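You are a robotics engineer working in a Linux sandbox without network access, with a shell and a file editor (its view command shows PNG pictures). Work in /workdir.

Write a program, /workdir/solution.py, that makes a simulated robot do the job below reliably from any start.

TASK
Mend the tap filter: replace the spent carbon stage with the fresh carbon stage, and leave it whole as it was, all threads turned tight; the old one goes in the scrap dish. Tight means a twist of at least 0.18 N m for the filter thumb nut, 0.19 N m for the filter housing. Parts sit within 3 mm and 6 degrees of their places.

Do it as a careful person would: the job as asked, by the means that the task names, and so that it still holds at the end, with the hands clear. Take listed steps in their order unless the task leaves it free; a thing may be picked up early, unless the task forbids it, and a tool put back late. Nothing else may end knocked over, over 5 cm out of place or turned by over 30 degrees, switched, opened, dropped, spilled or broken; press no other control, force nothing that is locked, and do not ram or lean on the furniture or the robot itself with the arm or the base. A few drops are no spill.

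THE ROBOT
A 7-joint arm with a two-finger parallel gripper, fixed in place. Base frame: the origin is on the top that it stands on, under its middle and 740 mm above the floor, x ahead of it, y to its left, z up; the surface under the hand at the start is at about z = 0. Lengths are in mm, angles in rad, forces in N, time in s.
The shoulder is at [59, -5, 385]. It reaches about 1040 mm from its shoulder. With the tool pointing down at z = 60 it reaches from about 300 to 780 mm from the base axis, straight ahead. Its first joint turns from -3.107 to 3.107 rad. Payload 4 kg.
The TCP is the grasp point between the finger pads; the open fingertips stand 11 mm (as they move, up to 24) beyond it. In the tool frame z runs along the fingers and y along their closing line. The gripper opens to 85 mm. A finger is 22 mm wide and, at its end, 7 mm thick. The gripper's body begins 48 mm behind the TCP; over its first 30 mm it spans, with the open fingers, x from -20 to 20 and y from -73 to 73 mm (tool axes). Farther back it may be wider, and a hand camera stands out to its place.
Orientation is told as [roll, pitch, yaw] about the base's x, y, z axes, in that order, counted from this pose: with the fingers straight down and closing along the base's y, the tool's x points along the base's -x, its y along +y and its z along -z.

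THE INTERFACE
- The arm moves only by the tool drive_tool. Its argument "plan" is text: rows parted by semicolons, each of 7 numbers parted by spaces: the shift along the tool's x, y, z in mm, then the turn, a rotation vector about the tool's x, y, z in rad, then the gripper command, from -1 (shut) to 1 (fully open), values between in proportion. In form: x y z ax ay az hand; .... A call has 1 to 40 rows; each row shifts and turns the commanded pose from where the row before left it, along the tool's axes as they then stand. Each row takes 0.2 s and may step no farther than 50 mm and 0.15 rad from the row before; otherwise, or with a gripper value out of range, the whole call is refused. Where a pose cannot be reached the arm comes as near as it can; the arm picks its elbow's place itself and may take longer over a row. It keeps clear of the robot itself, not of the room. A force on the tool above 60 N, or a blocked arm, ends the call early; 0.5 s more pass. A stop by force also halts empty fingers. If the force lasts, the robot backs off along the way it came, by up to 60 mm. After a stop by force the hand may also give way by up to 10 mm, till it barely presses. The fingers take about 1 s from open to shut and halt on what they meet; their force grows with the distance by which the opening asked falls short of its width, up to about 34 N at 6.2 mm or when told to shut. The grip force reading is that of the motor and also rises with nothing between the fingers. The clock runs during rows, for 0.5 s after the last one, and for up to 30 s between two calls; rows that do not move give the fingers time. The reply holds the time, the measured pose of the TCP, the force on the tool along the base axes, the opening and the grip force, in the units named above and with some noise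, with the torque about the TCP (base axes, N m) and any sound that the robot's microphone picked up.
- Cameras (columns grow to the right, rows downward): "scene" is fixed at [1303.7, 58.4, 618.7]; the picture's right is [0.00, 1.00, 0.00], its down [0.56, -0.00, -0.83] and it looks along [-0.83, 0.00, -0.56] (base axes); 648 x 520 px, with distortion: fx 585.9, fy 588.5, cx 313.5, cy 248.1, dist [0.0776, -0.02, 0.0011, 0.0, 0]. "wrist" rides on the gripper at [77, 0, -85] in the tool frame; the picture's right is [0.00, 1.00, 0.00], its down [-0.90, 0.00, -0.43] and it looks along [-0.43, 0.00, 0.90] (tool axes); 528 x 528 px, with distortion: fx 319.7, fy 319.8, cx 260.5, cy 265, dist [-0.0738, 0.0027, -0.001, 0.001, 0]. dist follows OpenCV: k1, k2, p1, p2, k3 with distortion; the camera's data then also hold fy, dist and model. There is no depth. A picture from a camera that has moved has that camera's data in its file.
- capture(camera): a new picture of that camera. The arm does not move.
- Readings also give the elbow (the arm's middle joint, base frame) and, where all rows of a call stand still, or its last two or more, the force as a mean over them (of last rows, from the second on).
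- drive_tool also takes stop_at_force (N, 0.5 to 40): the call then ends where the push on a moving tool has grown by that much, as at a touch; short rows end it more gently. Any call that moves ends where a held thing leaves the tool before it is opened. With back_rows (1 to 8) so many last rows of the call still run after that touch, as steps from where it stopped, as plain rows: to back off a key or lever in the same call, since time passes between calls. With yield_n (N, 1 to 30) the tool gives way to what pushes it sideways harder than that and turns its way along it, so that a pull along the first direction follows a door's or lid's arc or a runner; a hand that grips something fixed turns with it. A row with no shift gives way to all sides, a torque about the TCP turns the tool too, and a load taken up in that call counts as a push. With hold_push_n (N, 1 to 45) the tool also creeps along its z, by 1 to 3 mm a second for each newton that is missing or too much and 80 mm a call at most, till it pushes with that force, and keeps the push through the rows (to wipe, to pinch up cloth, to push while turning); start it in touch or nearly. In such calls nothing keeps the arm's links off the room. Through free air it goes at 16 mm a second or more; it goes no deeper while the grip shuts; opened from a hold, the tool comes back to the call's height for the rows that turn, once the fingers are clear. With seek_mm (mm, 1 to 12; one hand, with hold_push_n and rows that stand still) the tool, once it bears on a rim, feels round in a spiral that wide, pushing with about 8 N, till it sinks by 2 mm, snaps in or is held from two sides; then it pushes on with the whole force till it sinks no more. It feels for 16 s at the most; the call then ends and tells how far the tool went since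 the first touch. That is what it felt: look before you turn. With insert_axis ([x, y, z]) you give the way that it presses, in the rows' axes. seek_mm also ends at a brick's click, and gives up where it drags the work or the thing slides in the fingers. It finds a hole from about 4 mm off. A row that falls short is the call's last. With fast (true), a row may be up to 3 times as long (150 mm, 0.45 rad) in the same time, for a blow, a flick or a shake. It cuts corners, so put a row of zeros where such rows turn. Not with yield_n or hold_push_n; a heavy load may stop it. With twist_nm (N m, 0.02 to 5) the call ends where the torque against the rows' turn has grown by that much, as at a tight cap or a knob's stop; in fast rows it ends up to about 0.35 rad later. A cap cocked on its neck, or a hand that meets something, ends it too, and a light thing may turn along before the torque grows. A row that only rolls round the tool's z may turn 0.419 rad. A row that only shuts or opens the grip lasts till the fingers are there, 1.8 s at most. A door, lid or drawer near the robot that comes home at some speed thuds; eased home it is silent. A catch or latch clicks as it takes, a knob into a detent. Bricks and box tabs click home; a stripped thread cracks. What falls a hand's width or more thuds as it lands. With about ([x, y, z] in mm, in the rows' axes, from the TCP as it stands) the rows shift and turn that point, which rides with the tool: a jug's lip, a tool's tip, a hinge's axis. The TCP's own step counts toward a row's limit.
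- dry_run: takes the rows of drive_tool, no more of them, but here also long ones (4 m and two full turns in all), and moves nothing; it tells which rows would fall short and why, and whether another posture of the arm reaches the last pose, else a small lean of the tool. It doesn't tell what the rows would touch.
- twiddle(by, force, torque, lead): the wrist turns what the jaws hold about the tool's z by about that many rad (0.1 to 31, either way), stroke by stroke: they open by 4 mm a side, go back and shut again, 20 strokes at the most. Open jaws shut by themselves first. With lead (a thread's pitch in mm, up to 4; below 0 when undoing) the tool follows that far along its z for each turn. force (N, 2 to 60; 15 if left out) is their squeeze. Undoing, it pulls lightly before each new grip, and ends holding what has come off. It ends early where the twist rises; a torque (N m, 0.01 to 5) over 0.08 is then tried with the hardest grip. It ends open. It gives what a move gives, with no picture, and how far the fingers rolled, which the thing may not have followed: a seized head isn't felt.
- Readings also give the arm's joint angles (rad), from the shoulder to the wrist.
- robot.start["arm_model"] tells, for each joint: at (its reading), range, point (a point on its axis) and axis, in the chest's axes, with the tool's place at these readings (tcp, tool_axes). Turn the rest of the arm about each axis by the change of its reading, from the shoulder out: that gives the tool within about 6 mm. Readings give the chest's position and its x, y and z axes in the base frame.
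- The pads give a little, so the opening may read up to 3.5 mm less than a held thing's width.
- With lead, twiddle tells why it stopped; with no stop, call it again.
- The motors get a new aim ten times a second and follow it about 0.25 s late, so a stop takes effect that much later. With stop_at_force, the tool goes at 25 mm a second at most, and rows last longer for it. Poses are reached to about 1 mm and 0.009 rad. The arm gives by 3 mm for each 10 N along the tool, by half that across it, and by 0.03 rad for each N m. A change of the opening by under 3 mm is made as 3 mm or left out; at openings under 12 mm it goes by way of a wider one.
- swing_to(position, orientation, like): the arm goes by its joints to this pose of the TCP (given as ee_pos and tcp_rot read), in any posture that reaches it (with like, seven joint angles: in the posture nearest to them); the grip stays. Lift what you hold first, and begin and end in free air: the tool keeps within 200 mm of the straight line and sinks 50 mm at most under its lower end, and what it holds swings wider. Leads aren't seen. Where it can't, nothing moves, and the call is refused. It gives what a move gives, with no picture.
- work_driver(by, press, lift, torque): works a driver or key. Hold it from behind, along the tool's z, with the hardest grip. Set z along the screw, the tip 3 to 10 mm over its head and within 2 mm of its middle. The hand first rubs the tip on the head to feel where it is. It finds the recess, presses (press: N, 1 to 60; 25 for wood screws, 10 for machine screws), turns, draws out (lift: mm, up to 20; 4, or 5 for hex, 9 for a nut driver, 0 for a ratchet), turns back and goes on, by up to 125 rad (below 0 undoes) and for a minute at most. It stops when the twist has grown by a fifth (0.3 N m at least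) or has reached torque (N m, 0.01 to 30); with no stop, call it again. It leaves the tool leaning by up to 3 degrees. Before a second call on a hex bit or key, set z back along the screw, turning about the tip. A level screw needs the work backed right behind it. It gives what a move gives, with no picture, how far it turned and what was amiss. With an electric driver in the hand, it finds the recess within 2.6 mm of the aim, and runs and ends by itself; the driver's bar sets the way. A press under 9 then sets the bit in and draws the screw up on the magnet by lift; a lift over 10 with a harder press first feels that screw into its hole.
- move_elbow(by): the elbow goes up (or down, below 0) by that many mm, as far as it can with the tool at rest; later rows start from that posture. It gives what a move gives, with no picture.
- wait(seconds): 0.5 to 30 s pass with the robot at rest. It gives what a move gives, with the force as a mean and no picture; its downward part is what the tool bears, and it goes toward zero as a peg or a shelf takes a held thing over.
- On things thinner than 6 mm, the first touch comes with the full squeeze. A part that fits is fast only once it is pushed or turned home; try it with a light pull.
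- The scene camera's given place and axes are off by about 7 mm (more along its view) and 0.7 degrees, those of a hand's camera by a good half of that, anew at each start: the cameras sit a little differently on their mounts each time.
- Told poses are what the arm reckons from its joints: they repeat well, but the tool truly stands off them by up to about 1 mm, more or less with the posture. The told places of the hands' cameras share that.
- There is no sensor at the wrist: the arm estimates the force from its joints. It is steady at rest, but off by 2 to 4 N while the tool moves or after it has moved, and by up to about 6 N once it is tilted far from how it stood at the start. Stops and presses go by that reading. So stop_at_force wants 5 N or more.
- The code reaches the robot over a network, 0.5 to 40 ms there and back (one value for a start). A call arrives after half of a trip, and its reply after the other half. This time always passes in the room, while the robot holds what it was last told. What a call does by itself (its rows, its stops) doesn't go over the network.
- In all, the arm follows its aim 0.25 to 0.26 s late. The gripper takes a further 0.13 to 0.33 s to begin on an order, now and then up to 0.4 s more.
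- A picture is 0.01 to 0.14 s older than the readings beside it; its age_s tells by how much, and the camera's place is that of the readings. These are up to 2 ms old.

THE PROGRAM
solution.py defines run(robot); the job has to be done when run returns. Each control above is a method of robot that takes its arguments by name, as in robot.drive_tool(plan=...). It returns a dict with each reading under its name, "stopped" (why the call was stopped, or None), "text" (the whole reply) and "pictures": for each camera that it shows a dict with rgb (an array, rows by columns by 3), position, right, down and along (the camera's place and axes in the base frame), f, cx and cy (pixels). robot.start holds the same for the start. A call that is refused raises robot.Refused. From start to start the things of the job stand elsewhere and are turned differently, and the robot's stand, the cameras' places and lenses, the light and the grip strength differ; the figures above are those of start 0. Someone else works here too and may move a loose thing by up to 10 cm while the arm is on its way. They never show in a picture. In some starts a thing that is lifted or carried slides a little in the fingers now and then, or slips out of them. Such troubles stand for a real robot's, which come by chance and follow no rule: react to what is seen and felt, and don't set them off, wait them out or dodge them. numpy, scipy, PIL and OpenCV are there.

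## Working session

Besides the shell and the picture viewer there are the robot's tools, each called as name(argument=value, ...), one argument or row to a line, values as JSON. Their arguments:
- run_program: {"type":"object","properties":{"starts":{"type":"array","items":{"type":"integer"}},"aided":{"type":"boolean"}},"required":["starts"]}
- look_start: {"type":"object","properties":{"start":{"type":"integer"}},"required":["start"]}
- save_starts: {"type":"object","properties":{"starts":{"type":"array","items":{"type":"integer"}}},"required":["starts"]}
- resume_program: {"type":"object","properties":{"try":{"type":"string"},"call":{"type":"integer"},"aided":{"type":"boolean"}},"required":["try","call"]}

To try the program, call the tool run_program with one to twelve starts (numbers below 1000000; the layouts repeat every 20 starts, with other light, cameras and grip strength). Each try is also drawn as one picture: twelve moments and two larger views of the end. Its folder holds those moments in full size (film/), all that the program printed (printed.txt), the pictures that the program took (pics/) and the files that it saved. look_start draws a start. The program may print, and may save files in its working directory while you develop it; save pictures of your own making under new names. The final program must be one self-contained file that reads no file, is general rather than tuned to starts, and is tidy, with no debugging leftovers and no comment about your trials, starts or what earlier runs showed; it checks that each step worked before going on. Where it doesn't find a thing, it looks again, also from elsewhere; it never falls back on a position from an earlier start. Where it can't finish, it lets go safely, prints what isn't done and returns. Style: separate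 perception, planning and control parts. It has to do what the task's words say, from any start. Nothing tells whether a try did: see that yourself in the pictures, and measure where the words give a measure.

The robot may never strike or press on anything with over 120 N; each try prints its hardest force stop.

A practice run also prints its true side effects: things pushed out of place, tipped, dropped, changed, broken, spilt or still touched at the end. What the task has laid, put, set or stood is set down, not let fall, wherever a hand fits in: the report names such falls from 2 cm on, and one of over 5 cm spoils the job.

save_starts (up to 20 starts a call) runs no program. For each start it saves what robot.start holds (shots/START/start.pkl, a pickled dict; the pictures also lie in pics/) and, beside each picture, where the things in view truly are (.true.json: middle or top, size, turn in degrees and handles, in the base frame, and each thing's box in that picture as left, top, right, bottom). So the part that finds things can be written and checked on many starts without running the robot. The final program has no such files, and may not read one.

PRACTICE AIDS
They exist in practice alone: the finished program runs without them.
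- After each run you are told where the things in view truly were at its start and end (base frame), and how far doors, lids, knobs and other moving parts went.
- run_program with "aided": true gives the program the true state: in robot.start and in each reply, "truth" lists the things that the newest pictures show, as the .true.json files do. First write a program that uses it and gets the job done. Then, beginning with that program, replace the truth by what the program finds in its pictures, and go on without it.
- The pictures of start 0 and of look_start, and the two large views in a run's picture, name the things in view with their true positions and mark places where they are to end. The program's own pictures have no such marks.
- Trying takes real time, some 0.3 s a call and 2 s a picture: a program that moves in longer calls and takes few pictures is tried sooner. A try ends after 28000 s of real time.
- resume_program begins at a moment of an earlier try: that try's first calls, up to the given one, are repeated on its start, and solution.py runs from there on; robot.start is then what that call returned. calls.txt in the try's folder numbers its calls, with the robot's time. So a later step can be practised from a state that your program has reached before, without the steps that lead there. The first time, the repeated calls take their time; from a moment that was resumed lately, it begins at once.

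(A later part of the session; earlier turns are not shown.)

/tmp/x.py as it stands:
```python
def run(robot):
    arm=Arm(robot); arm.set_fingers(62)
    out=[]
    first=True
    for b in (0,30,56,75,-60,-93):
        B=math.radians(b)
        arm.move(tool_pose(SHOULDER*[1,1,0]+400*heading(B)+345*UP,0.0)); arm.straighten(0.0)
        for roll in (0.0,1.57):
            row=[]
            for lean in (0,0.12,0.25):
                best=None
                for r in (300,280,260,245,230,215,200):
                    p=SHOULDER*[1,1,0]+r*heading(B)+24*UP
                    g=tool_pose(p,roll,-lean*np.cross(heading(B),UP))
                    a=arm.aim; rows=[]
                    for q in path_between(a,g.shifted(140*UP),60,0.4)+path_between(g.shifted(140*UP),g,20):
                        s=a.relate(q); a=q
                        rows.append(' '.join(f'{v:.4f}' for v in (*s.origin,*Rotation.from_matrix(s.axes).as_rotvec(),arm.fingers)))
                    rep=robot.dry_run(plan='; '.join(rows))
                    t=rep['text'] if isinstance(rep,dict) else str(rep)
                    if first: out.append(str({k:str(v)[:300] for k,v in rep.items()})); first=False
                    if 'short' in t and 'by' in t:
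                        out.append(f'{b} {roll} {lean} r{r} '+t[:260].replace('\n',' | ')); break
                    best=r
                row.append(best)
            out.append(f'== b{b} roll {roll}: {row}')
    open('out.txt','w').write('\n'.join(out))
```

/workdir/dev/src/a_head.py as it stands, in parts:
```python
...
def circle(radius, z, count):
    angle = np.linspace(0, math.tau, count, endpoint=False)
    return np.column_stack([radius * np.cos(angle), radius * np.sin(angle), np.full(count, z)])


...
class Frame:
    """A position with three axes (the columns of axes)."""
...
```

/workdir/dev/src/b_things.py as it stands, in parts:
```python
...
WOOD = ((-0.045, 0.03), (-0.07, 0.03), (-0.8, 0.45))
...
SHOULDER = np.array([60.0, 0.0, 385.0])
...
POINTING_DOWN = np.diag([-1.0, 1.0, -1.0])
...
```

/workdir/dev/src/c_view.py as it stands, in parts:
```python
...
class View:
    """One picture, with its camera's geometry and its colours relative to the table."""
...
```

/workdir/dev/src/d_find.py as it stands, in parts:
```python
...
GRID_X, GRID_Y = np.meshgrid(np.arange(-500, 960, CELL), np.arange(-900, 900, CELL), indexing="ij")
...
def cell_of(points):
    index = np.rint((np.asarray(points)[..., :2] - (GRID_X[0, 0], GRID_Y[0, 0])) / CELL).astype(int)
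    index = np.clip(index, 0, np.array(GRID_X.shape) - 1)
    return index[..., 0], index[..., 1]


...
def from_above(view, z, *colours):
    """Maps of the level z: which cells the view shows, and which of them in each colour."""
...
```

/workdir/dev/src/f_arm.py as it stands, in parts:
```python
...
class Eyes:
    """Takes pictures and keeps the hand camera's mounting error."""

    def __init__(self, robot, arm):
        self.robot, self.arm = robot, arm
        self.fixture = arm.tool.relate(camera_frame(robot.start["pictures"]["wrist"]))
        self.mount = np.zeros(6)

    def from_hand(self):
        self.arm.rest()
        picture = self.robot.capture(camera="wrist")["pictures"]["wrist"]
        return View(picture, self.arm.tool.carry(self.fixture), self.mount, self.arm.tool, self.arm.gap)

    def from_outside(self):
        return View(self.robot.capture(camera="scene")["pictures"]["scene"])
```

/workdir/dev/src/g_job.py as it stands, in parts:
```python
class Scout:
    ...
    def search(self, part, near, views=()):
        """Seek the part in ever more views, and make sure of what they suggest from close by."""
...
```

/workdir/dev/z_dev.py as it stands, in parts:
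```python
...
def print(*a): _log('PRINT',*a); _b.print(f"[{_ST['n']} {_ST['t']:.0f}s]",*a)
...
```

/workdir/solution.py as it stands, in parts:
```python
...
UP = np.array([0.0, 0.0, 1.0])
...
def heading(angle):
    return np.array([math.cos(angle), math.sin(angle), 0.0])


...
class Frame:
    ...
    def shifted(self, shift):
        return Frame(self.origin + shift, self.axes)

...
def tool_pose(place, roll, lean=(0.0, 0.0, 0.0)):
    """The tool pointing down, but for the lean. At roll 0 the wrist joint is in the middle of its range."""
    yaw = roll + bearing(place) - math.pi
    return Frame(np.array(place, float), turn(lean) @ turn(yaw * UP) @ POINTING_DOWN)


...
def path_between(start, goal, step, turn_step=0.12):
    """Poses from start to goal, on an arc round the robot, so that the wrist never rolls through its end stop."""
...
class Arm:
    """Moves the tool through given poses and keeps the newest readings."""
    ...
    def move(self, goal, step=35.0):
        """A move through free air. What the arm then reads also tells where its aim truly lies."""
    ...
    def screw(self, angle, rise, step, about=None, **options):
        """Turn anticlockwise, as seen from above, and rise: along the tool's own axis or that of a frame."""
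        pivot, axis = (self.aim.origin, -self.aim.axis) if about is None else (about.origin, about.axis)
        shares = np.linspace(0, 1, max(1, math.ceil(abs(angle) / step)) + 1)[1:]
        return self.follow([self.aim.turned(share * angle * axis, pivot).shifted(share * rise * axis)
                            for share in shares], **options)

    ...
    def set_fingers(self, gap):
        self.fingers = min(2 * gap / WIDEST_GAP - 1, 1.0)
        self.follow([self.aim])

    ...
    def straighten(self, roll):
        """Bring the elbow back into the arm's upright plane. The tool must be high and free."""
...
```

run_program(
  starts=[5],
  aided=true,
)

```text
start 5: the program crashed; ended at 26 s after 148 calls; force stops 1, the hardest at 72 N; side effects: none; picture: runs/019_start5/film.png
truly, at the start (base frame, mm): filter foot middle [416.0, 183.0, 62.0], turned -175.0 degrees; mineral stage middle [417.0, 205.0, 36.0], turned -175.0 degrees; fresh carbon stage middle [268.0, 337.0, 12.0], turned 63.0 degrees; sediment stage middle [417.0, 205.0, 84.0], turned -175.0 degrees; filter thumb nut middle [417.0, 205.0, 103.0], turned -175.0 degrees; filter housing middle [417.0, 205.0, 83.0], turned -175.0 degrees; spent carbon stage middle [417.0, 205.0, 60.0], turned -175.0 degrees; filter scrap top [189.0, 194.0, 5.0], turned -180.0 degrees; scrap dish middle [189.0, 194.0, 13.0], turned -180.0 degrees
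truly, at the end (base frame, mm): filter foot middle [416.0, 183.0, 62.0], turned -175.0 degrees; mineral stage middle [417.0, 205.0, 36.0], turned -175.0 degrees; fresh carbon stage middle [268.0, 337.0, 12.0], turned 63.0 degrees; sediment stage middle [417.0, 205.0, 84.0], turned -175.0 degrees; filter thumb nut middle [417.0, 205.0, 103.0], turned -175.0 degrees; filter housing middle [417.0, 205.0, 83.0], turned -175.0 degrees; spent carbon stage middle [417.0, 205.0, 60.0], turned -175.0 degrees; filter scrap top [189.0, 194.0, 5.0], turned -180.0 degrees; leaflet middle [381.0, -86.0, 133.0], turned -168.0 degrees
Traceback (most recent call last):
  File "solution.py", line 1006, in run
    arm.move(tool_pose(SHOULDER*[1,1,0]+400*heading(B)+345*UP,0.0)); arm.straighten(0.0)
    ~~~~~~~~^^^^^^^^^^^^^^^^^^^^^^^^^^^^^^^^^^^^^^^^^^^^^^^^^^^^^^^
  File "solution.py", line 924, in move
    self.follow(path_between(self.aim, goal, step))
    ~~~~~~~~~~~^^^^^^^^^^^^^^^^^^^^^^^^^^^^^^^^^^^^
  File "solution.py", line 919, in follow
    raise Mishap(stopped)
<run_path>.Mishap: stopped in row 24: the force on the tool passed its limit at 72 N (the readings are from after the stop); the commanded pose is now the measured one
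```

```bash
cd /workdir && ls runs/019_start5/film | tail -4; tail -3 runs/019_start5/calls.txt; python3 - <<'EOF'
import cv2,glob,numpy as np
ims=[cv2.resize(cv2.imread(glob.glob(f'shots/{k}/**/*scene.png',recursive=True)[0]),(324,260)) for k in range(20)]
for k,im in enumerate(ims): cv2.putText(im,str(k),(4,20),0,0.7,(0,255,255),2)
cv2.imwrite('/tmp/all.png',np.vstack([np.hstack(ims[i:i+5]) for i in range(0,20,5)]))
EOF
```

```text
08_26s.png
09_26s.png
10_26s.png
11_26s.png
146 20.7 s dry_run
147 20.7 s dry_run
148 25.9 s drive_tool
```

View /workdir/runs/019_start5/film.png

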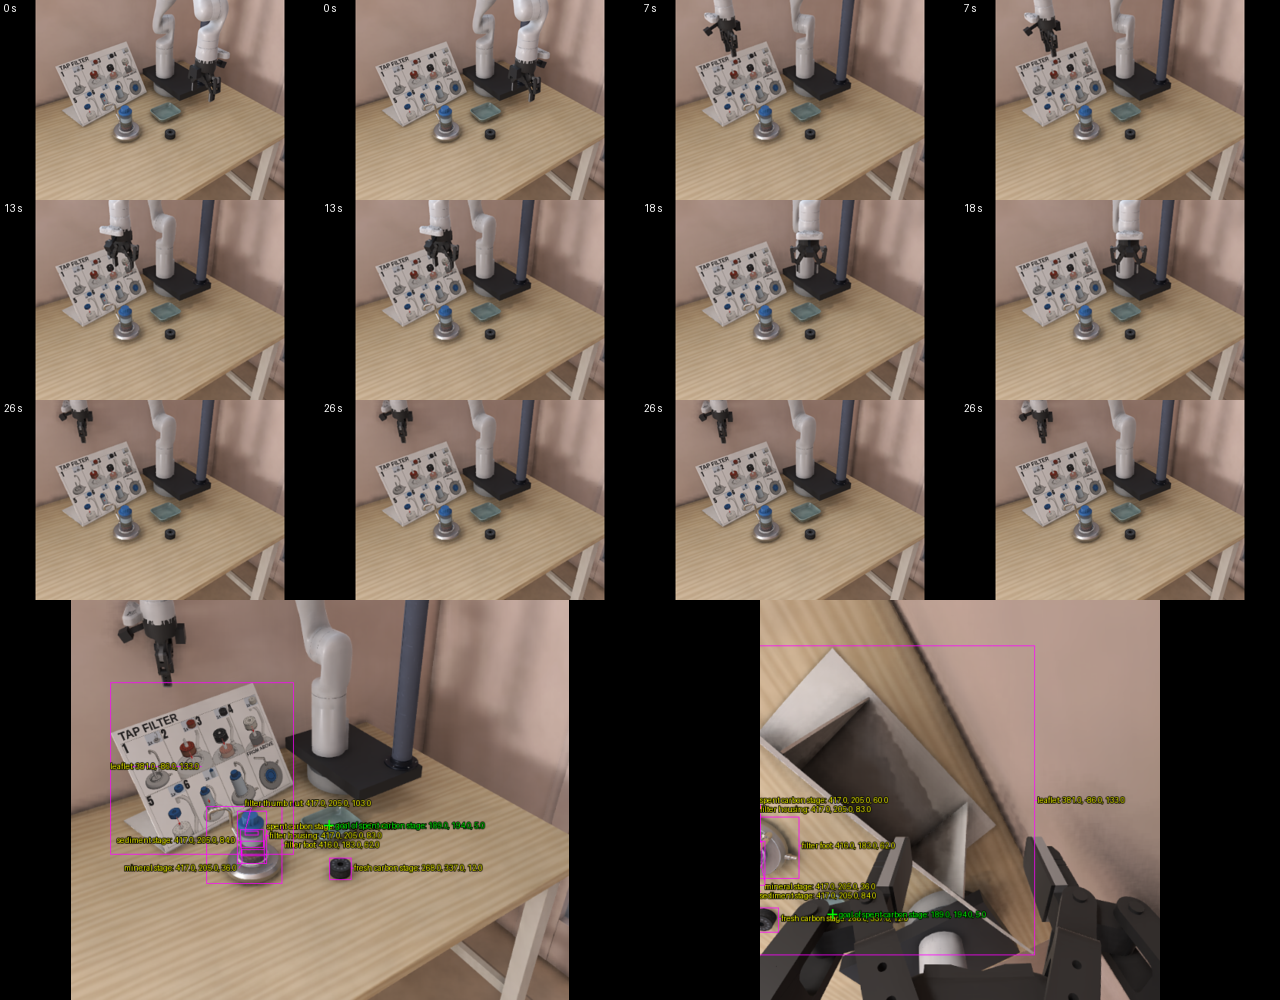

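View /tmp/all.png

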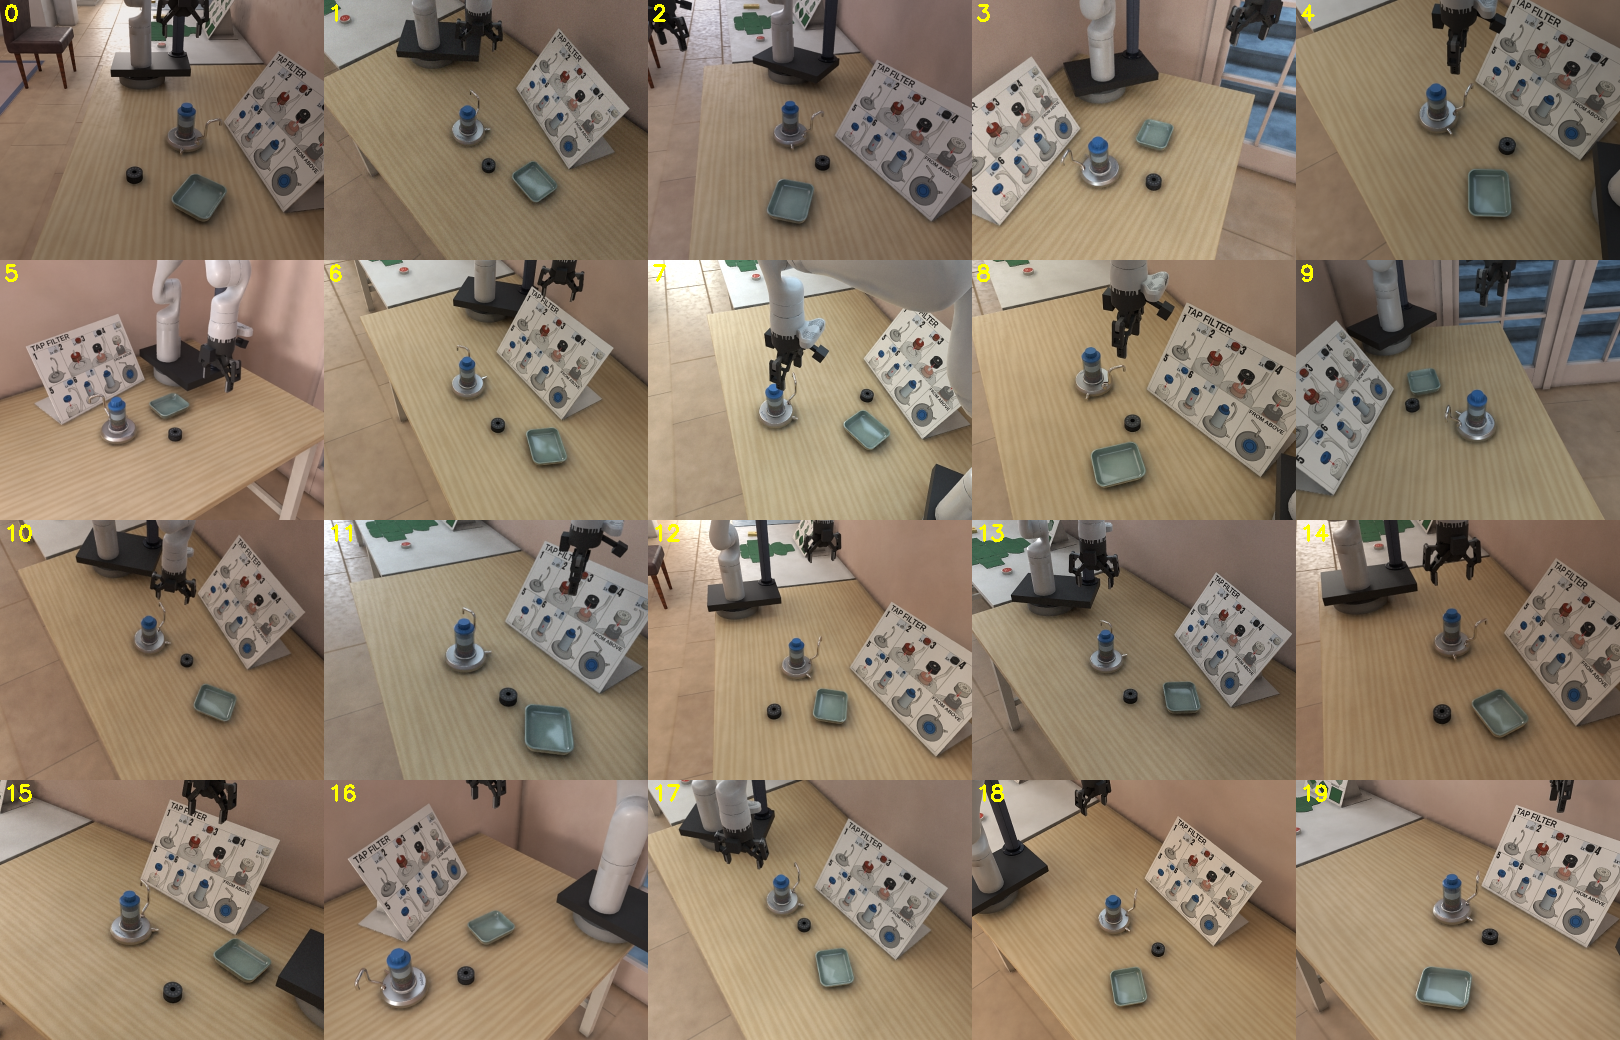

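```bash
cd /workdir && cat > dev/t21.py <<'EOF'
import re,sys,numpy as np,collections
for run in sys.argv[1:]:
    L=open(f'runs/{run}/log.txt').read().split('\n'); ex=collections.defaultdict(list)
    for l in L:
        m=re.search(r'^\s*(\d+)\s+\S+ (\w+) (\S+) p .* j \[(.*?),(.*?)\]',l)
        if m:
            k='unscrew' if 'unscrew' in m[3] else 'wind' if 'wind' in m[3] else 'look' if 'look' in m[3] else 'takes' if 'takes' in m[3] else 'tight' if 'tighten' in m[3] else 'other'
            ex[k].append((float(m[4]),float(m[5])))
    print(run,' '.join(f"{k}: j3 {min(a for a,b in v)}..{max(a for a,b in v)} j7 {min(b for a,b in v)}..{max(b for a,b in v)};" for k,v in ex.items()))
EOF
python3 dev/t21.py 017_start1 017_start3 017_start4 017_start5
cat > dev/t22.py <<'EOF'
import re,sys
for run in sys.argv[1:]:
    out=[]; foot=[]
    for l in open(f'runs/{run}/log.txt'):
        if ' wind (' in l: out.append(re.search(r'wind \((.*)\)',l)[1].replace(', True','!').replace(', False',''))
        elif 'screw<bears_twist' in l: out.append(re.search(r'tq (\S+)',l)[1])
        elif re.search(r' bears_twist (T|F)',l): out.append(l.split()[-1]+' |')
        elif ' strain -8' in l: out.append('<'+l.split('pull')[1].strip().replace(' ','')+'>')
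        if ' track_foot ' in l and 'T [' in l:
            m=re.search(r'T \[(.*?), (.*?), .*\] (\S+)',l); k=f'{float(m[1]):.0f},{float(m[2]):.0f}/{float(m[3]):.0f}'
            if not foot or foot[-1]!=k: foot.append(k)
    print(run,' '.join(out)); print('    foot',' '.join(foot))
EOF
python3 dev/t22.py 017_start1 017_start3 017_start4
```

```text
017_start1 other: j3 -1.1..1.5 j7 -1.4..2.4; look: j3 -0.5..0.7 j7 -1.7..1.9; unscrew: j3 -0.8..1.4 j7 -1.4..2.3; takes: j3 -0.8..0.4 j7 -1.5..1.5; tight: j3 -1.0..0.4 j7 -1.5..1.2; wind: j3 -0.2..0.8 j7 -2.9..-0.3;
017_start3 other: j3 -1.0..1.5 j7 -1.0..2.4; look: j3 0.1..1.4 j7 -1.3..2.2; unscrew: j3 -0.3..1.5 j7 -0.9..2.5; takes: j3 -0.6..1.2 j7 -1.3..2.2; tight: j3 -1.0..1.2 j7 -1.3..1.5; wind: j3 -0.1..1.0 j7 -2.8..-0.3;
017_start4 other: j3 -1.1..1.3 j7 -2.4..2.3; look: j3 -0.9..0.2 j7 -2.0..1.5; unscrew: j3 -0.8..1.3 j7 -1.9..2.1; takes: j3 -0.1..1.1 j7 -1.3..1.3; tight: j3 -1.1..1.1 j7 -1.3..1.2; wind: j3 -1.0..0.8 j7 -2.8..0.9;
017_start5 other: j3 -1.8..1.5 j7 -1.4..2.4; look: j3 -0.1..1.2 j7 -1.4..2.1; unscrew: j3 -0.3..1.5 j7 -1.1..2.4;
017_start1 17.977 15.952! <-7.7idle[0.46,-0.11]> 0.12 0.19 0.24 0.2 0.19 True | 7.889! <-9.4idle[0.39,-0.09]> 0.16 0.18 0.19 0.23 0.19 0.26 True |
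    foot 443,201/66 437,197/65 439,198/63 439,197/63 440,197/63
017_start3 17.977 16.406! <-8.0idle[-0.2,-0.04]> 0.23 0.31 0.29 0.43 True | 8.779! <-8.1idle[0.06,-0.01]> 0.33 0.3 0.27 0.32 True |
    foot 448,-132/164 449,-132/164 449,-131/164 449,-131/163
017_start4 17.628 17.628 0.017! <-7.9idle[0.45,-0.05]> 0.23 0.45 0.32 0.23 True | 9.774! <-8.0idle[1.08,-0.06]> 0.32 0.36 0.28 0.33 True |
    foot 563,-207/96 564,-207/96
```

```bash
cd /workdir && for r in 017_start3 017_start4; do grep -E "screw<(unscrew|regrip|thread|wind)|twidd" runs/$r/log.txt | sed -E 's/^ *([0-9]+) +[0-9.]+ (drive )?(screw<)?([a-z]+).* j \[(.*), (.*)\].*/\4:\5,\6/' | sed -E 's/\].*//; s/unscrew/U/; s/regrip/r/' | paste -sd' ' | cut -c1-900; done
```

```text
U:0.7,0.1 U:0.1,1.8 r:1.3,-0.6 U:0.6,2.3 r:1.5,-0.6 U:0.8,2.4 r:1.5,-0.6 U:1.2,0.9 r:1.5,-0.6 U:0.8,2.4 U:0.3,-0.2 U:-0.3,1.3 r:0.8,-0.9 U:-0.1,1.5 r:1.0,-0.7 U:0.7,0.4 r:1.3,-0.6 U:0.6,2.4 r:1.3,-0.6 U:0.5,2.3 r:1.3,-0.6 U:0.6,2.3 r:1.3,-0.6 U:0.6,2.4 r:1.3,-0.6 U:0.8,1.3 r:1.3,-0.6 U:0.6,2.3 r:1.3,-0.6 U:1.1,0.5 r:1.3,-0.6 U:1.0,1.2 r:1.3,-0.6 U:0.9,1.2 r:1.3,-0.6 U:1.0,1.0 r:1.4,-0.6 U:0.7,2.4 r:1.4,-0.6 U:1.2,-0.1 thread:1.2,-0.6 r:-0.2,1.5 twidd:1.0,-2.8 wind:-0.1,-1.0 r:-1.0,0.7 twidd:0.3,-1.0 wind:0.0,-0.3 r:-0.6,1.1 thread:0.4,-1.3 r:-0.8,0.9 twidd:0.2,-1.0 wind:-0.1,-0.3 r:-0.9,0.9
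U:-0.1,-1.2 U:-0.8,1.1 r:0.9,-1.1 U:0.1,1.8 r:1.2,-0.9 U:0.5,2.1 r:1.3,-0.9 U:0.5,2.1 U:1.1,-0.3 U:0.5,2.1 r:1.3,-0.9 U:0.5,1.9 r:1.2,-0.9 U:0.5,2.1 r:1.3,-0.9 U:0.5,2.1 r:1.2,-0.9 U:1.0,-0.1 r:1.3,-0.9 U:0.4,2.1 r:1.2,-0.9 U:0.5,2.1 r:1.2,-0.9 U:0.5,2.1 r:1.2,-0.9 U:0.5,2.1 r:1.2,-0.9 U:0.5,2.1 r:1.2,-0.9 U:1.0,-0.3 r:1.2,-0.9 U:0.5,2.1 r:1.2,-0.9 U:0.4,2.0 thread:1.1,-1.0 r:-0.6,1.2 twidd:0.8,-2.8 wind:-0.3,-0.8 r:-1.1,1.0 twidd:0.8,-2.8 wind:-0.3,-0.8 r:-1.0,1.0 twidd:-1.0,0.9 wind:-0.3,0.4 r:-1.0,1.0 thread:0.6,-1.3 r:-1.0,1.0 twidd:-0.0,-0.9 wind:-0.3,-0.2 r:-1.1,1.0
```

```bash
cd /workdir && cat dev/env.py | head -20; cat > dev/t23.py <<'EOF'
from dev.env import *
import pickle,json,glob
tiles=[]
for k in range(20):
    s=pickle.load(open(f'shots/{k}/start.pkl','rb'))
    im=np.zeros(GRID_X.shape+(3,),np.uint8)
    for cam in ('scene','wrist'):
        v=View(s['pictures'][cam])
        if cam=='wrist':
            v.tool=Frame(np.array(s['ee_pos']),Rotation.from_euler('xyz',s['tcp_rot']).as_matrix()@POINTING_DOWN); v.gap=85
        seen,wood=from_above(v,0,WOOD); im[seen&(im[...,1]<100)]=(70,70,70); im[wood]=(90,160,200)
    t=json.load(open(glob.glob(f'shots/{k}/**/*scene*.true.json',recursive=True)[0])); t=t if isinstance(t,list) else t.get('things',t)
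    d={x['name']:x.get('centre') for x in t}
    def P(p): i,j=cell_of(np.array(p,float)); return (int(j),int(i))
    cv2.circle(im,P(s['ee_pos']),26,(0,0,255),1); cv2.circle(im,P(s['elbow']),12,(255,0,255),1); cv2.circle(im,P(SHOULDER),12,(255,255,255),-1)
    for n,c in (('mineral stage',(255,0,0)),('scrap dish',(0,255,0)),('fresh carbon stage',(0,0,0)),('leaflet',(255,255,0))):
        if d.get(n): cv2.circle(im,P(d[n]),6,c,-1)
    im=np.ascontiguousarray(im[::-1,::-1][:300]); im=cv2.resize(im,(315,210),interpolation=cv2.INTER_AREA); cv2.putText(im,str(k),(4,20),0,0.7,(0,255,255),2); tiles.append(im)
cv2.imwrite('/tmp/all.png',np.vstack([np.hstack(tiles[i:i+5]) for i in range(0,20,5)]))
EOF
python3 -m dev.t23
```

```text
import glob,pickle,time
for _f in sorted(glob.glob('dev/src/[a-h]_*.py')): exec(compile(open(_f).read(),_f,'exec'))
from dev.data import *
from dev.mont import montage
np.set_printoptions(precision=2,suppress=True,linewidth=200)
def toolof(l): return Frame(np.array(l['p']),Rotation.from_euler('xyz',l['rpy']).as_matrix()@np.diag([-1.,1,-1]))
def draw(v,shape,pose,others=(),zoom=3,half=73):
    pts,n=outline(v,shape,pose,others); px=v.project(pose.to_world(pts)); c=np.clip(v.project(pose.to_world([0,0,shape.height/2])).astype(int),0,v.size-1)
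    im=cv2.copyMakeBorder(v.smooth[...,::-1].astype(np.uint8),half,half,half,half,0)[c[1]:c[1]+2*half,c[0]:c[0]+2*half]
    im=cv2.resize(im,None,fx=zoom,fy=zoom,interpolation=cv2.INTER_CUBIC)
    for p in (px-c+half+.5)*zoom-.5: cv2.circle(im,tuple(np.rint(p).astype(int)),1,(0,255,255),-1)
    return im
NAME={'housing':'filter housing','thumb nut':'filter thumb nut'}
def truth(l,part): return l['truth'][NAME.get(part.name,part.name)]
def calibrated(run):
    L=load_run(run); m=np.zeros(6)
    fix=fixture(run)
    V=lambda i:View(load_pic(L[i]['png']),toolof(L[i]).carry(fix),m,toolof(L[i]),L[i]['gap']) if L[i]['cam']=='wrist' else View(load_pic(L[i]['png']))
    idx=[i for i,l in enumerate(L) if 'look_round' in l['who'] or (i<9 and '<listcomp>' in l['who'])][:6]
    vs=[V(i) for i in idx]; T=np.array(L[idx[0]]['truth']['filter housing']['centre'],float); T[2]=0
```

View /tmp/all.png

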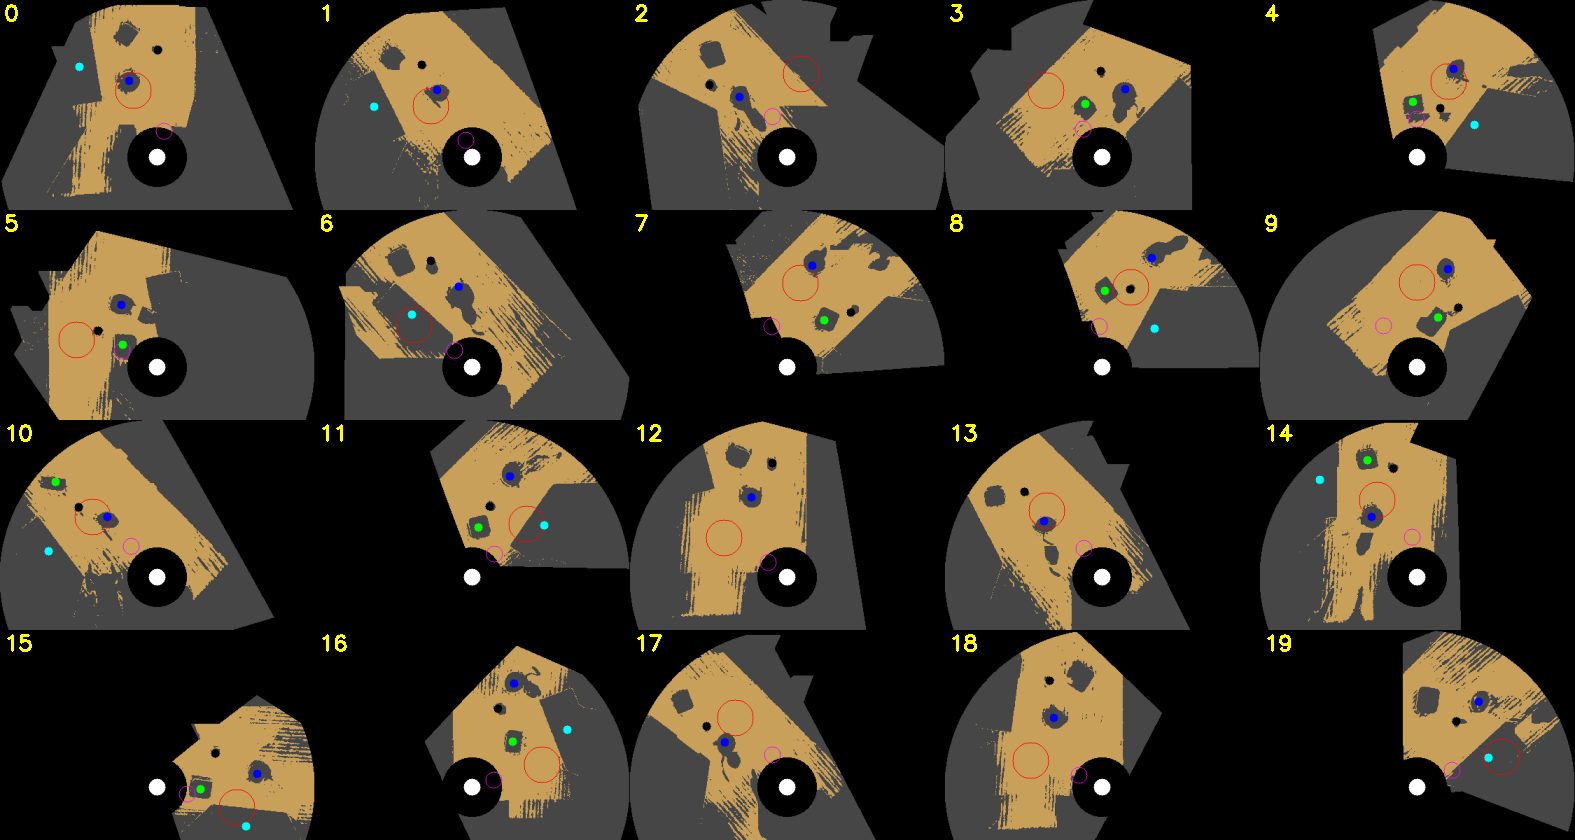

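```bash
cd /workdir && python3 - <<'EOF'
s=open('/tmp/x.py').read()
s=s.replace("    for b in (0,30,56,75,-60,-93):\n        B=math.radians(b)\n        arm.move(tool_pose(SHOULDER*[1,1,0]+400*heading(B)+345*UP,0.0)); arm.straighten(0.0)\n","    arm.move(tool_pose(SHOULDER*[1,1,0]+400*heading(0.6)+345*UP,0.0)); arm.straighten(0.0)\n    for b in (0,30,56,75,-30,-60,-93):\n        B=math.radians(b)\n")
s=s.replace("path_between(a,g.shifted(140*UP),60,0.4)","path_between(a,g.shifted(140*UP),80,0.4)")
open('/tmp/x.py','w').write(s)
EOF
cat dev/src/[a-f]_*.py /tmp/x.py > solution.py; python3 -c "import solution"; grep -c "heading(0.6)" solution.py
```

```text
1
```

run_program(
  starts=[5],
  aided=true,
)

```text
start 5: the program ran to its end; ended at 12 s after 257 calls; force stops 0; side effects: none; picture: runs/020_start5/film.png
truly, at the start (base frame, mm): filter foot middle [416.0, 183.0, 62.0], turned -175.0 degrees; mineral stage middle [417.0, 205.0, 36.0], turned -175.0 degrees; fresh carbon stage middle [268.0, 337.0, 12.0], turned 63.0 degrees; sediment stage middle [417.0, 205.0, 84.0], turned -175.0 degrees; filter thumb nut middle [417.0, 205.0, 103.0], turned -175.0 degrees; filter housing middle [417.0, 205.0, 83.0], turned -175.0 degrees; spent carbon stage middle [417.0, 205.0, 60.0], turned -175.0 degrees; filter scrap top [189.0, 194.0, 5.0], turned -180.0 degrees; scrap dish middle [189.0, 194.0, 13.0], turned -180.0 degrees
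truly, at the end (base frame, mm): filter foot middle [416.0, 183.0, 62.0], turned -175.0 degrees; mineral stage middle [417.0, 205.0, 36.0], turned -175.0 degrees; fresh carbon stage middle [268.0, 337.0, 12.0], turned 63.0 degrees; sediment stage middle [417.0, 205.0, 84.0], turned -175.0 degrees; filter thumb nut middle [417.0, 205.0, 103.0], turned -175.0 degrees; filter housing middle [417.0, 205.0, 83.0], turned -175.0 degrees; spent carbon stage middle [417.0, 205.0, 60.0], turned -175.0 degrees; filter scrap top [189.0, 194.0, 5.0], turned -180.0 degrees; scrap dish middle [189.0, 194.0, 13.0], turned -180.0 degrees; leaflet middle [381.0, -86.0, 133.0], turned -168.0 degrees
```

```bash
cd /workdir && head -1 runs/020_start5/out.txt | cut -c1-500; grep "==" runs/020_start5/out.txt; grep -v "==" runs/020_start5/out.txt | sed -n '2,60p' | cut -c1-170 | awk 'NR%4==1'
```

```text
{'stopped': 'None', 'text': 'every row is in reach', 'every row is in reach': '', 'truth': "[{'name': 'filter foot', 'centre': [416.0, 183.0, 62.0], 'size': [135.0, 173.0, 125.0], 'yaw': -175.0, 'tilt': 0, 'foot_top_z': [0.0, 125.0]}, {'name': 'mineral stage', 'centre': [417.0, 205.0, 36.0], 'size': [46.0, 46.0, 24.0], 'yaw': -175.0, 'tilt': 0, 'foot_top_z': [24.0, 48.0]}, {'name': 'fresh ", 'pictures': '{}'}
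== b0 roll 0.0: [245, 200, 200]
== b0 roll 1.57: [245, 200, 200]
== b30 roll 0.0: [230, 200, 200]
== b30 roll 1.57: [230, 200, 200]
== b56 roll 0.0: [230, 215, 215]
== b56 roll 1.57: [230, 200, 200]
== b75 roll 0.0: [245, 245, 245]
== b75 roll 1.57: [300, 300, 280]
== b-30 roll 0.0: [245, 200, 200]
== b-30 roll 1.57: [245, 200, 200]
== b-60 roll 0.0: [245, 200, 200]
== b-60 roll 1.57: [245, 215, 200]
== b-93 roll 0.0: [245, 200, 200]
== b-93 roll 1.57: [245, 200, 200]
0 0.0 0 r230 would fall short: row 9, 10 (row 9: joint 4 at its end (1 is at the shoulder); short by 10.0 mm and 0.0 rad; another posture of the arm reaches the last pose
56 0.0 0 r215 would fall short: row 4, 5, 6, 7, 8, 9, 10, 11 (row 4: joint 4 at its end (1 is at the shoulder); short by 9.0 mm and 0.017 rad; no clear posture reaches th
75 0.0 0 r230 would fall short: row 10, 11, 12 (row 10: the arm would meet the robot's body; short by 10.0 mm and 0.0 rad; no clear posture reaches the last pose from her
75 1.57 0.12 r280 would fall short: row 11, 12, 13 (row 11: the arm would meet the robot's body; short by 5.0 mm and 0.0 rad; no clear posture reaches the last pose from 
-60 0.0 0 r230 would fall short: row 13, 14 (row 13: joint 4 at its end (1 is at the shoulder); short by 20.0 mm and 0.0 rad; another posture of the arm reaches the last 
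-93 1.57 0 r230 would fall short: row 16 (row 16: joint 4 at its end (1 is at the shoulder); short by 10.0 mm and 0.0 rad; another posture of the arm reaches the last pos
```

```bash
cd /workdir && cat > /tmp/x.py <<'EOF'


def run(robot):
    arm=Arm(robot); arm.set_fingers(62)
    def show(t): r=arm.reading; print(t,r['time_s'],r['ee_pos'],r['tcp_rot'],np.round(r['joint angles'],2).tolist(),r['elbow'],r['stopped'])
    def up(by=400):
        try: arm.reading=robot.move_elbow(by=by)
        except robot.Refused as e: print('refused',e)
        show('up')
    show('start'); up()
    arm.move(tool_pose([480,100,250],1.7)); show('moved'); up()
    for step in (0.4,0.22):
        for k in range(2):
            arm.screw(-3.4,0,step); show(f'back {step}')
            arm.screw(3.4,0,0.22); show('fore')
        arm.screw(-3.4,0,step); show('back'); up(); up(100)
        arm.screw(3.4,0,0.22); show('fore'); up()
EOF
cat dev/src/[a-f]_*.py /tmp/x.py > solution.py
```

```text
(no output)
```

run_program(
  starts=[0],
  aided=true,
)

```text
start 0: the program ran to its end; ended at 58 s after 22 calls; force stops 0; side effects: none; picture: runs/021_start0/film.png
truly, at the start (base frame, mm): filter foot middle [514.0, 173.0, 62.0], turned -48.0 degrees; mineral stage middle [495.0, 160.0, 36.0], turned -48.0 degrees; fresh carbon stage middle [672.0, -2.0, 12.0], turned -101.0 degrees; sediment stage middle [495.0, 160.0, 84.0], turned -48.0 degrees; filter thumb nut middle [495.0, 160.0, 103.0], turned -48.0 degrees; filter housing middle [495.0, 160.0, 83.0], turned -48.0 degrees; spent carbon stage middle [495.0, 160.0, 60.0], turned -48.0 degrees; filter scrap top [758.0, 174.0, 5.0], turned -36.0 degrees; leaflet middle [577.0, 444.0, 133.0], turned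 9.0 degrees
truly, at the end (base frame, mm): filter foot middle [514.0, 173.0, 62.0], turned -48.0 degrees; mineral stage middle [495.0, 160.0, 36.0], turned -48.0 degrees; fresh carbon stage middle [672.0, -2.0, 12.0], turned -101.0 degrees; sediment stage middle [495.0, 160.0, 84.0], turned -48.0 degrees; filter thumb nut middle [495.0, 160.0, 103.0], turned -48.0 degrees; filter housing middle [495.0, 160.0, 83.0], turned -48.0 degrees; spent carbon stage middle [495.0, 160.0, 60.0], turned -48.0 degrees; filter scrap top [758.0, 174.0, 5.0], turned -36.0 degrees; scrap dish middle [758.0, 174.0, 13.0], turned -36.0 degrees; leaflet middle [577.0, 444.0, 133.0], turned 9.0 degrees
0, -18.0, 782.1] None
moved 5.2 [479.6, 100.4, 250.3] [-0.005, 0.002, -1.213] [0.06, 0.49, -0.25, 1.78, 0.15, 0.89, 1.56] [256.0, 5.9, 756.9] None
up 6.1 [479.8, 100.3, 250.7] [-0.004, 0.0, -1.21] [0.06, 0.48, -0.25, 1.78, 0.15, 0.89, 1.56] [255.1, 5.9, 758.0] None
back 0.4 9.2 [480.1, 100.6, 250.3] [-0.002, 0.004, 1.67] [1.05, 0.94, 1.5, 1.83, -0.96, 1.36, -0.78] [239.9, 293.0, 628.3] None
fore 13.0 [479.6, 100.0, 250.1] [0.002, 0.005, -1.204] [0.7, 0.53, 0.68, 1.82, -0.41, 0.94, 2.1] [229.0, 132.1, 747.1] None
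back 0.4 16.5 [480.0, 100.1, 250.6] [0.002, 0.001, 1.674] [1.05, 1.13, 1.72, 1.82, -1.11, 1.6, -0.66] [262.0, 326.0, 558.0] None
fore 20.2 [479.6, 99.8, 249.9] [-0.002, -0.002, -1.204] [0.91, 0.65, 1.05, 1.82, -0.64, 1.06, 2.33] [226.0, 198.9, 717.0] None
back 23.9 [479.6, 100.7, 250.4] [-0.002, 0.002, 1.67] [1.05, 1.15, 1.74, 1.83, -1.12, 1.61, -0.65] [263.1, 329.0, 551.0] None
up 27.2 [479.8, 100.2, 250.1] [0.0, -0.003, 1.674] [0.49, 0.48, 0.37, 1.81, -0.22, 0.9, -1.49] [236.2, 88.0, 757.0] None
up 28.0 [479.7, 100.4, 250.0] [0.0, -0.003, 1.674] [0.49, 0.48, 0.38, 1.81, -0.22, 0.9, -1.48] [236.2, 88.0, 757.0] None
fore 31.8 [479.6, 99.5, 249.5] [-0.005, 0.003, -1.204] [-0.12, 0.53, -0.51, 1.78, 0.31, 0.92, 1.41] [268.0, -32.1, 749.0] None
up 32.9 [479.3, 100.2, 250.0] [-0.002, 0.002, -1.208] [-0.0, 0.5, -0.34, 1.78, 0.2, 0.9, 1.51] [259.0, -6.9, 756.0] None
back 0.22 36.7 [479.6, 100.4, 250.0] [0.002, 0.0, 1.672] [0.62, 0.5, 0.55, 1.81, -0.32, 0.92, -1.39] [232.2, 114.0, 752.1] None
fore 40.4 [479.6, 100.1, 249.6] [-0.002, 0.0, -1.203] [0.0, 0.5, -0.33, 1.78, 0.2, 0.89, 1.52] [258.9, -5.0, 756.0] None
back 0.22 44.2 [479.4, 99.5, 249.6] [0.005, -0.005, 1.674] [0.6, 0.5, 0.53, 1.81, -0.32, 0.92, -1.39] [233.1, 109.9, 752.2] None
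fore 47.9 [479.4, 100.2, 250.4] [0.0, 0.004, -1.203] [-0.02, 0.5, -0.36, 1.79, 0.21, 0.89, 1.51] [259.1, -10.1, 756.1] None
back 51.6 [479.4, 100.8, 249.9] [0.004, 0.0, 1.674] [0.61, 0.5, 0.54, 1.81, -0.31, 0.92, -1.4] [232.1, 111.9, 752.1] None
up 52.8 [479.8, 100.4, 250.2] [0.002, 0.0, 1.679] [0.5, 0.48, 0.39, 1.8, -0.22, 0.9, -1.48] [235.1, 90.2, 756.9] None
up 53.6 [479.7, 100.4, 250.1] [0.003, 0.0, 1.679] [0.5, 0.48, 0.39, 1.8, -0.22, 0.9, -1.48] [235.1, 90.2, 756.9] None
fore 57.3 [479.4, 100.0, 250.1] [-0.002, -0.002, -1.201] [-0.11, 0.52, -0.5, 1.78, 0.31, 0.92, 1.42] [266.1, -28.9, 750.1] None
up 58.5 [479.5, 99.8, 250.3] [-0.002, -0.003, -1.206] [-0.02, 0.5, -0.35, 1.78, 0.22, 0.9, 1.5] [259.1, -9.1, 755.0] None
```

```bash
cd /workdir && python3 - <<'EOF'
import pickle,numpy as np
for s in range(20):
    st=pickle.load(open(f'shots/{s}/start.pkl','rb')); print(s,np.round(st['joint angles'],1).tolist(),np.round(st['ee_pos']).tolist(),np.round(st['tcp_rot'],2).tolist(), end=' | ' if s%2==0 else '\n')
EOF
```

```text
0 [-0.2, 0.4, -0.8, 1.7, 0.3, 1.2, 2.5] [442.0, 138.0, 350.0] [0.0, -0.0, 0.0] | 1 [0.4, 0.2, -0.3, 1.8, 0.1, 1.1, 2.4] [351.0, 235.0, 343.0] [0.0, 0.0, 0.0]
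2 [0.4, 0.6, 0.9, 1.5, -0.5, 1.2, -2.5] [538.0, -80.0, 309.0] [0.0, 0.0, 0.0] | 3 [0.6, 0.5, -0.1, 1.3, 0.1, 1.3, 2.4] [439.0, 320.0, 374.0] [0.0, 0.0, 0.0]
4 [0.0, 0.5, 0.7, 1.6, -0.4, 1.1, -2.4] [492.0, -179.0, 297.0] [0.0, -0.0, 0.0] | 5 [1.2, 0.5, -0.1, 1.6, 0.1, 1.0, 1.8] [215.0, 461.0, 274.0] [0.0, 0.0, 0.0]
6 [0.8, 0.3, -0.1, 1.8, 0.1, 1.1, 2.1] [300.0, 334.0, 316.0] [0.0, 0.0, 0.0] | 7 [0.4, 0.6, 0.9, 1.5, -0.5, 1.2, -2.5] [539.0, -75.0, 309.0] [-0.0, 0.0, 0.0]
8 [0.1, 0.6, 0.7, 1.5, -0.4, 1.2, -2.4] [518.0, -166.0, 306.0] [0.0, 0.0, 0.0] | 9 [0.7, 0.8, 1.4, 1.5, -0.8, 1.5, -2.5] [543.0, -0.0, 348.0] [0.0, 0.0, 0.0]
10 [0.7, 0.6, -0.2, 1.5, 0.1, 1.1, 2.2] [402.0, 369.0, 275.0] [0.0, 0.0, 0.0] | 11 [-0.7, 0.4, 0.1, 1.8, -0.1, 0.9, -2.3] [362.0, -313.0, 266.0] [0.0, 0.0, 0.0]
12 [1.0, 0.3, -0.1, 1.6, 0.0, 1.2, 2.1] [284.0, 362.0, 348.0] [0.0, -0.0, 0.0] | 13 [0.6, 0.5, -0.2, 1.4, 0.1, 1.3, 2.4] [440.0, 318.0, 367.0] [0.0, 0.0, 0.0]
14 [0.1, 0.6, -0.6, 1.5, 0.3, 1.2, 2.4] [499.0, 229.0, 309.0] [0.0, 0.0, -0.0] | 15 [-1.8, 0.4, 0.1, 1.5, -0.0, 1.2, -1.3] [-56.0, -456.0, 345.0] [0.0, 0.0, 0.0]
16 [-1.2, 0.3, 0.1, 1.7, -0.0, 1.2, -1.8] [187.0, -402.0, 353.0] [0.0, 0.0, 0.0] | 17 [0.5, 0.5, -0.3, 1.4, 0.1, 1.2, 2.4] [456.0, 295.0, 342.0] [0.0, 0.0, 0.0]
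18 [1.1, 0.4, -0.1, 1.6, 0.0, 1.1, 1.9] [213.0, 408.0, 337.0] [0.0, 0.0, 0.0] | 19 [-1.1, 0.6, 0.2, 1.4, -0.1, 1.2, -1.8] [233.0, -484.0, 318.0] [0.0, 0.0, 0.0]
```

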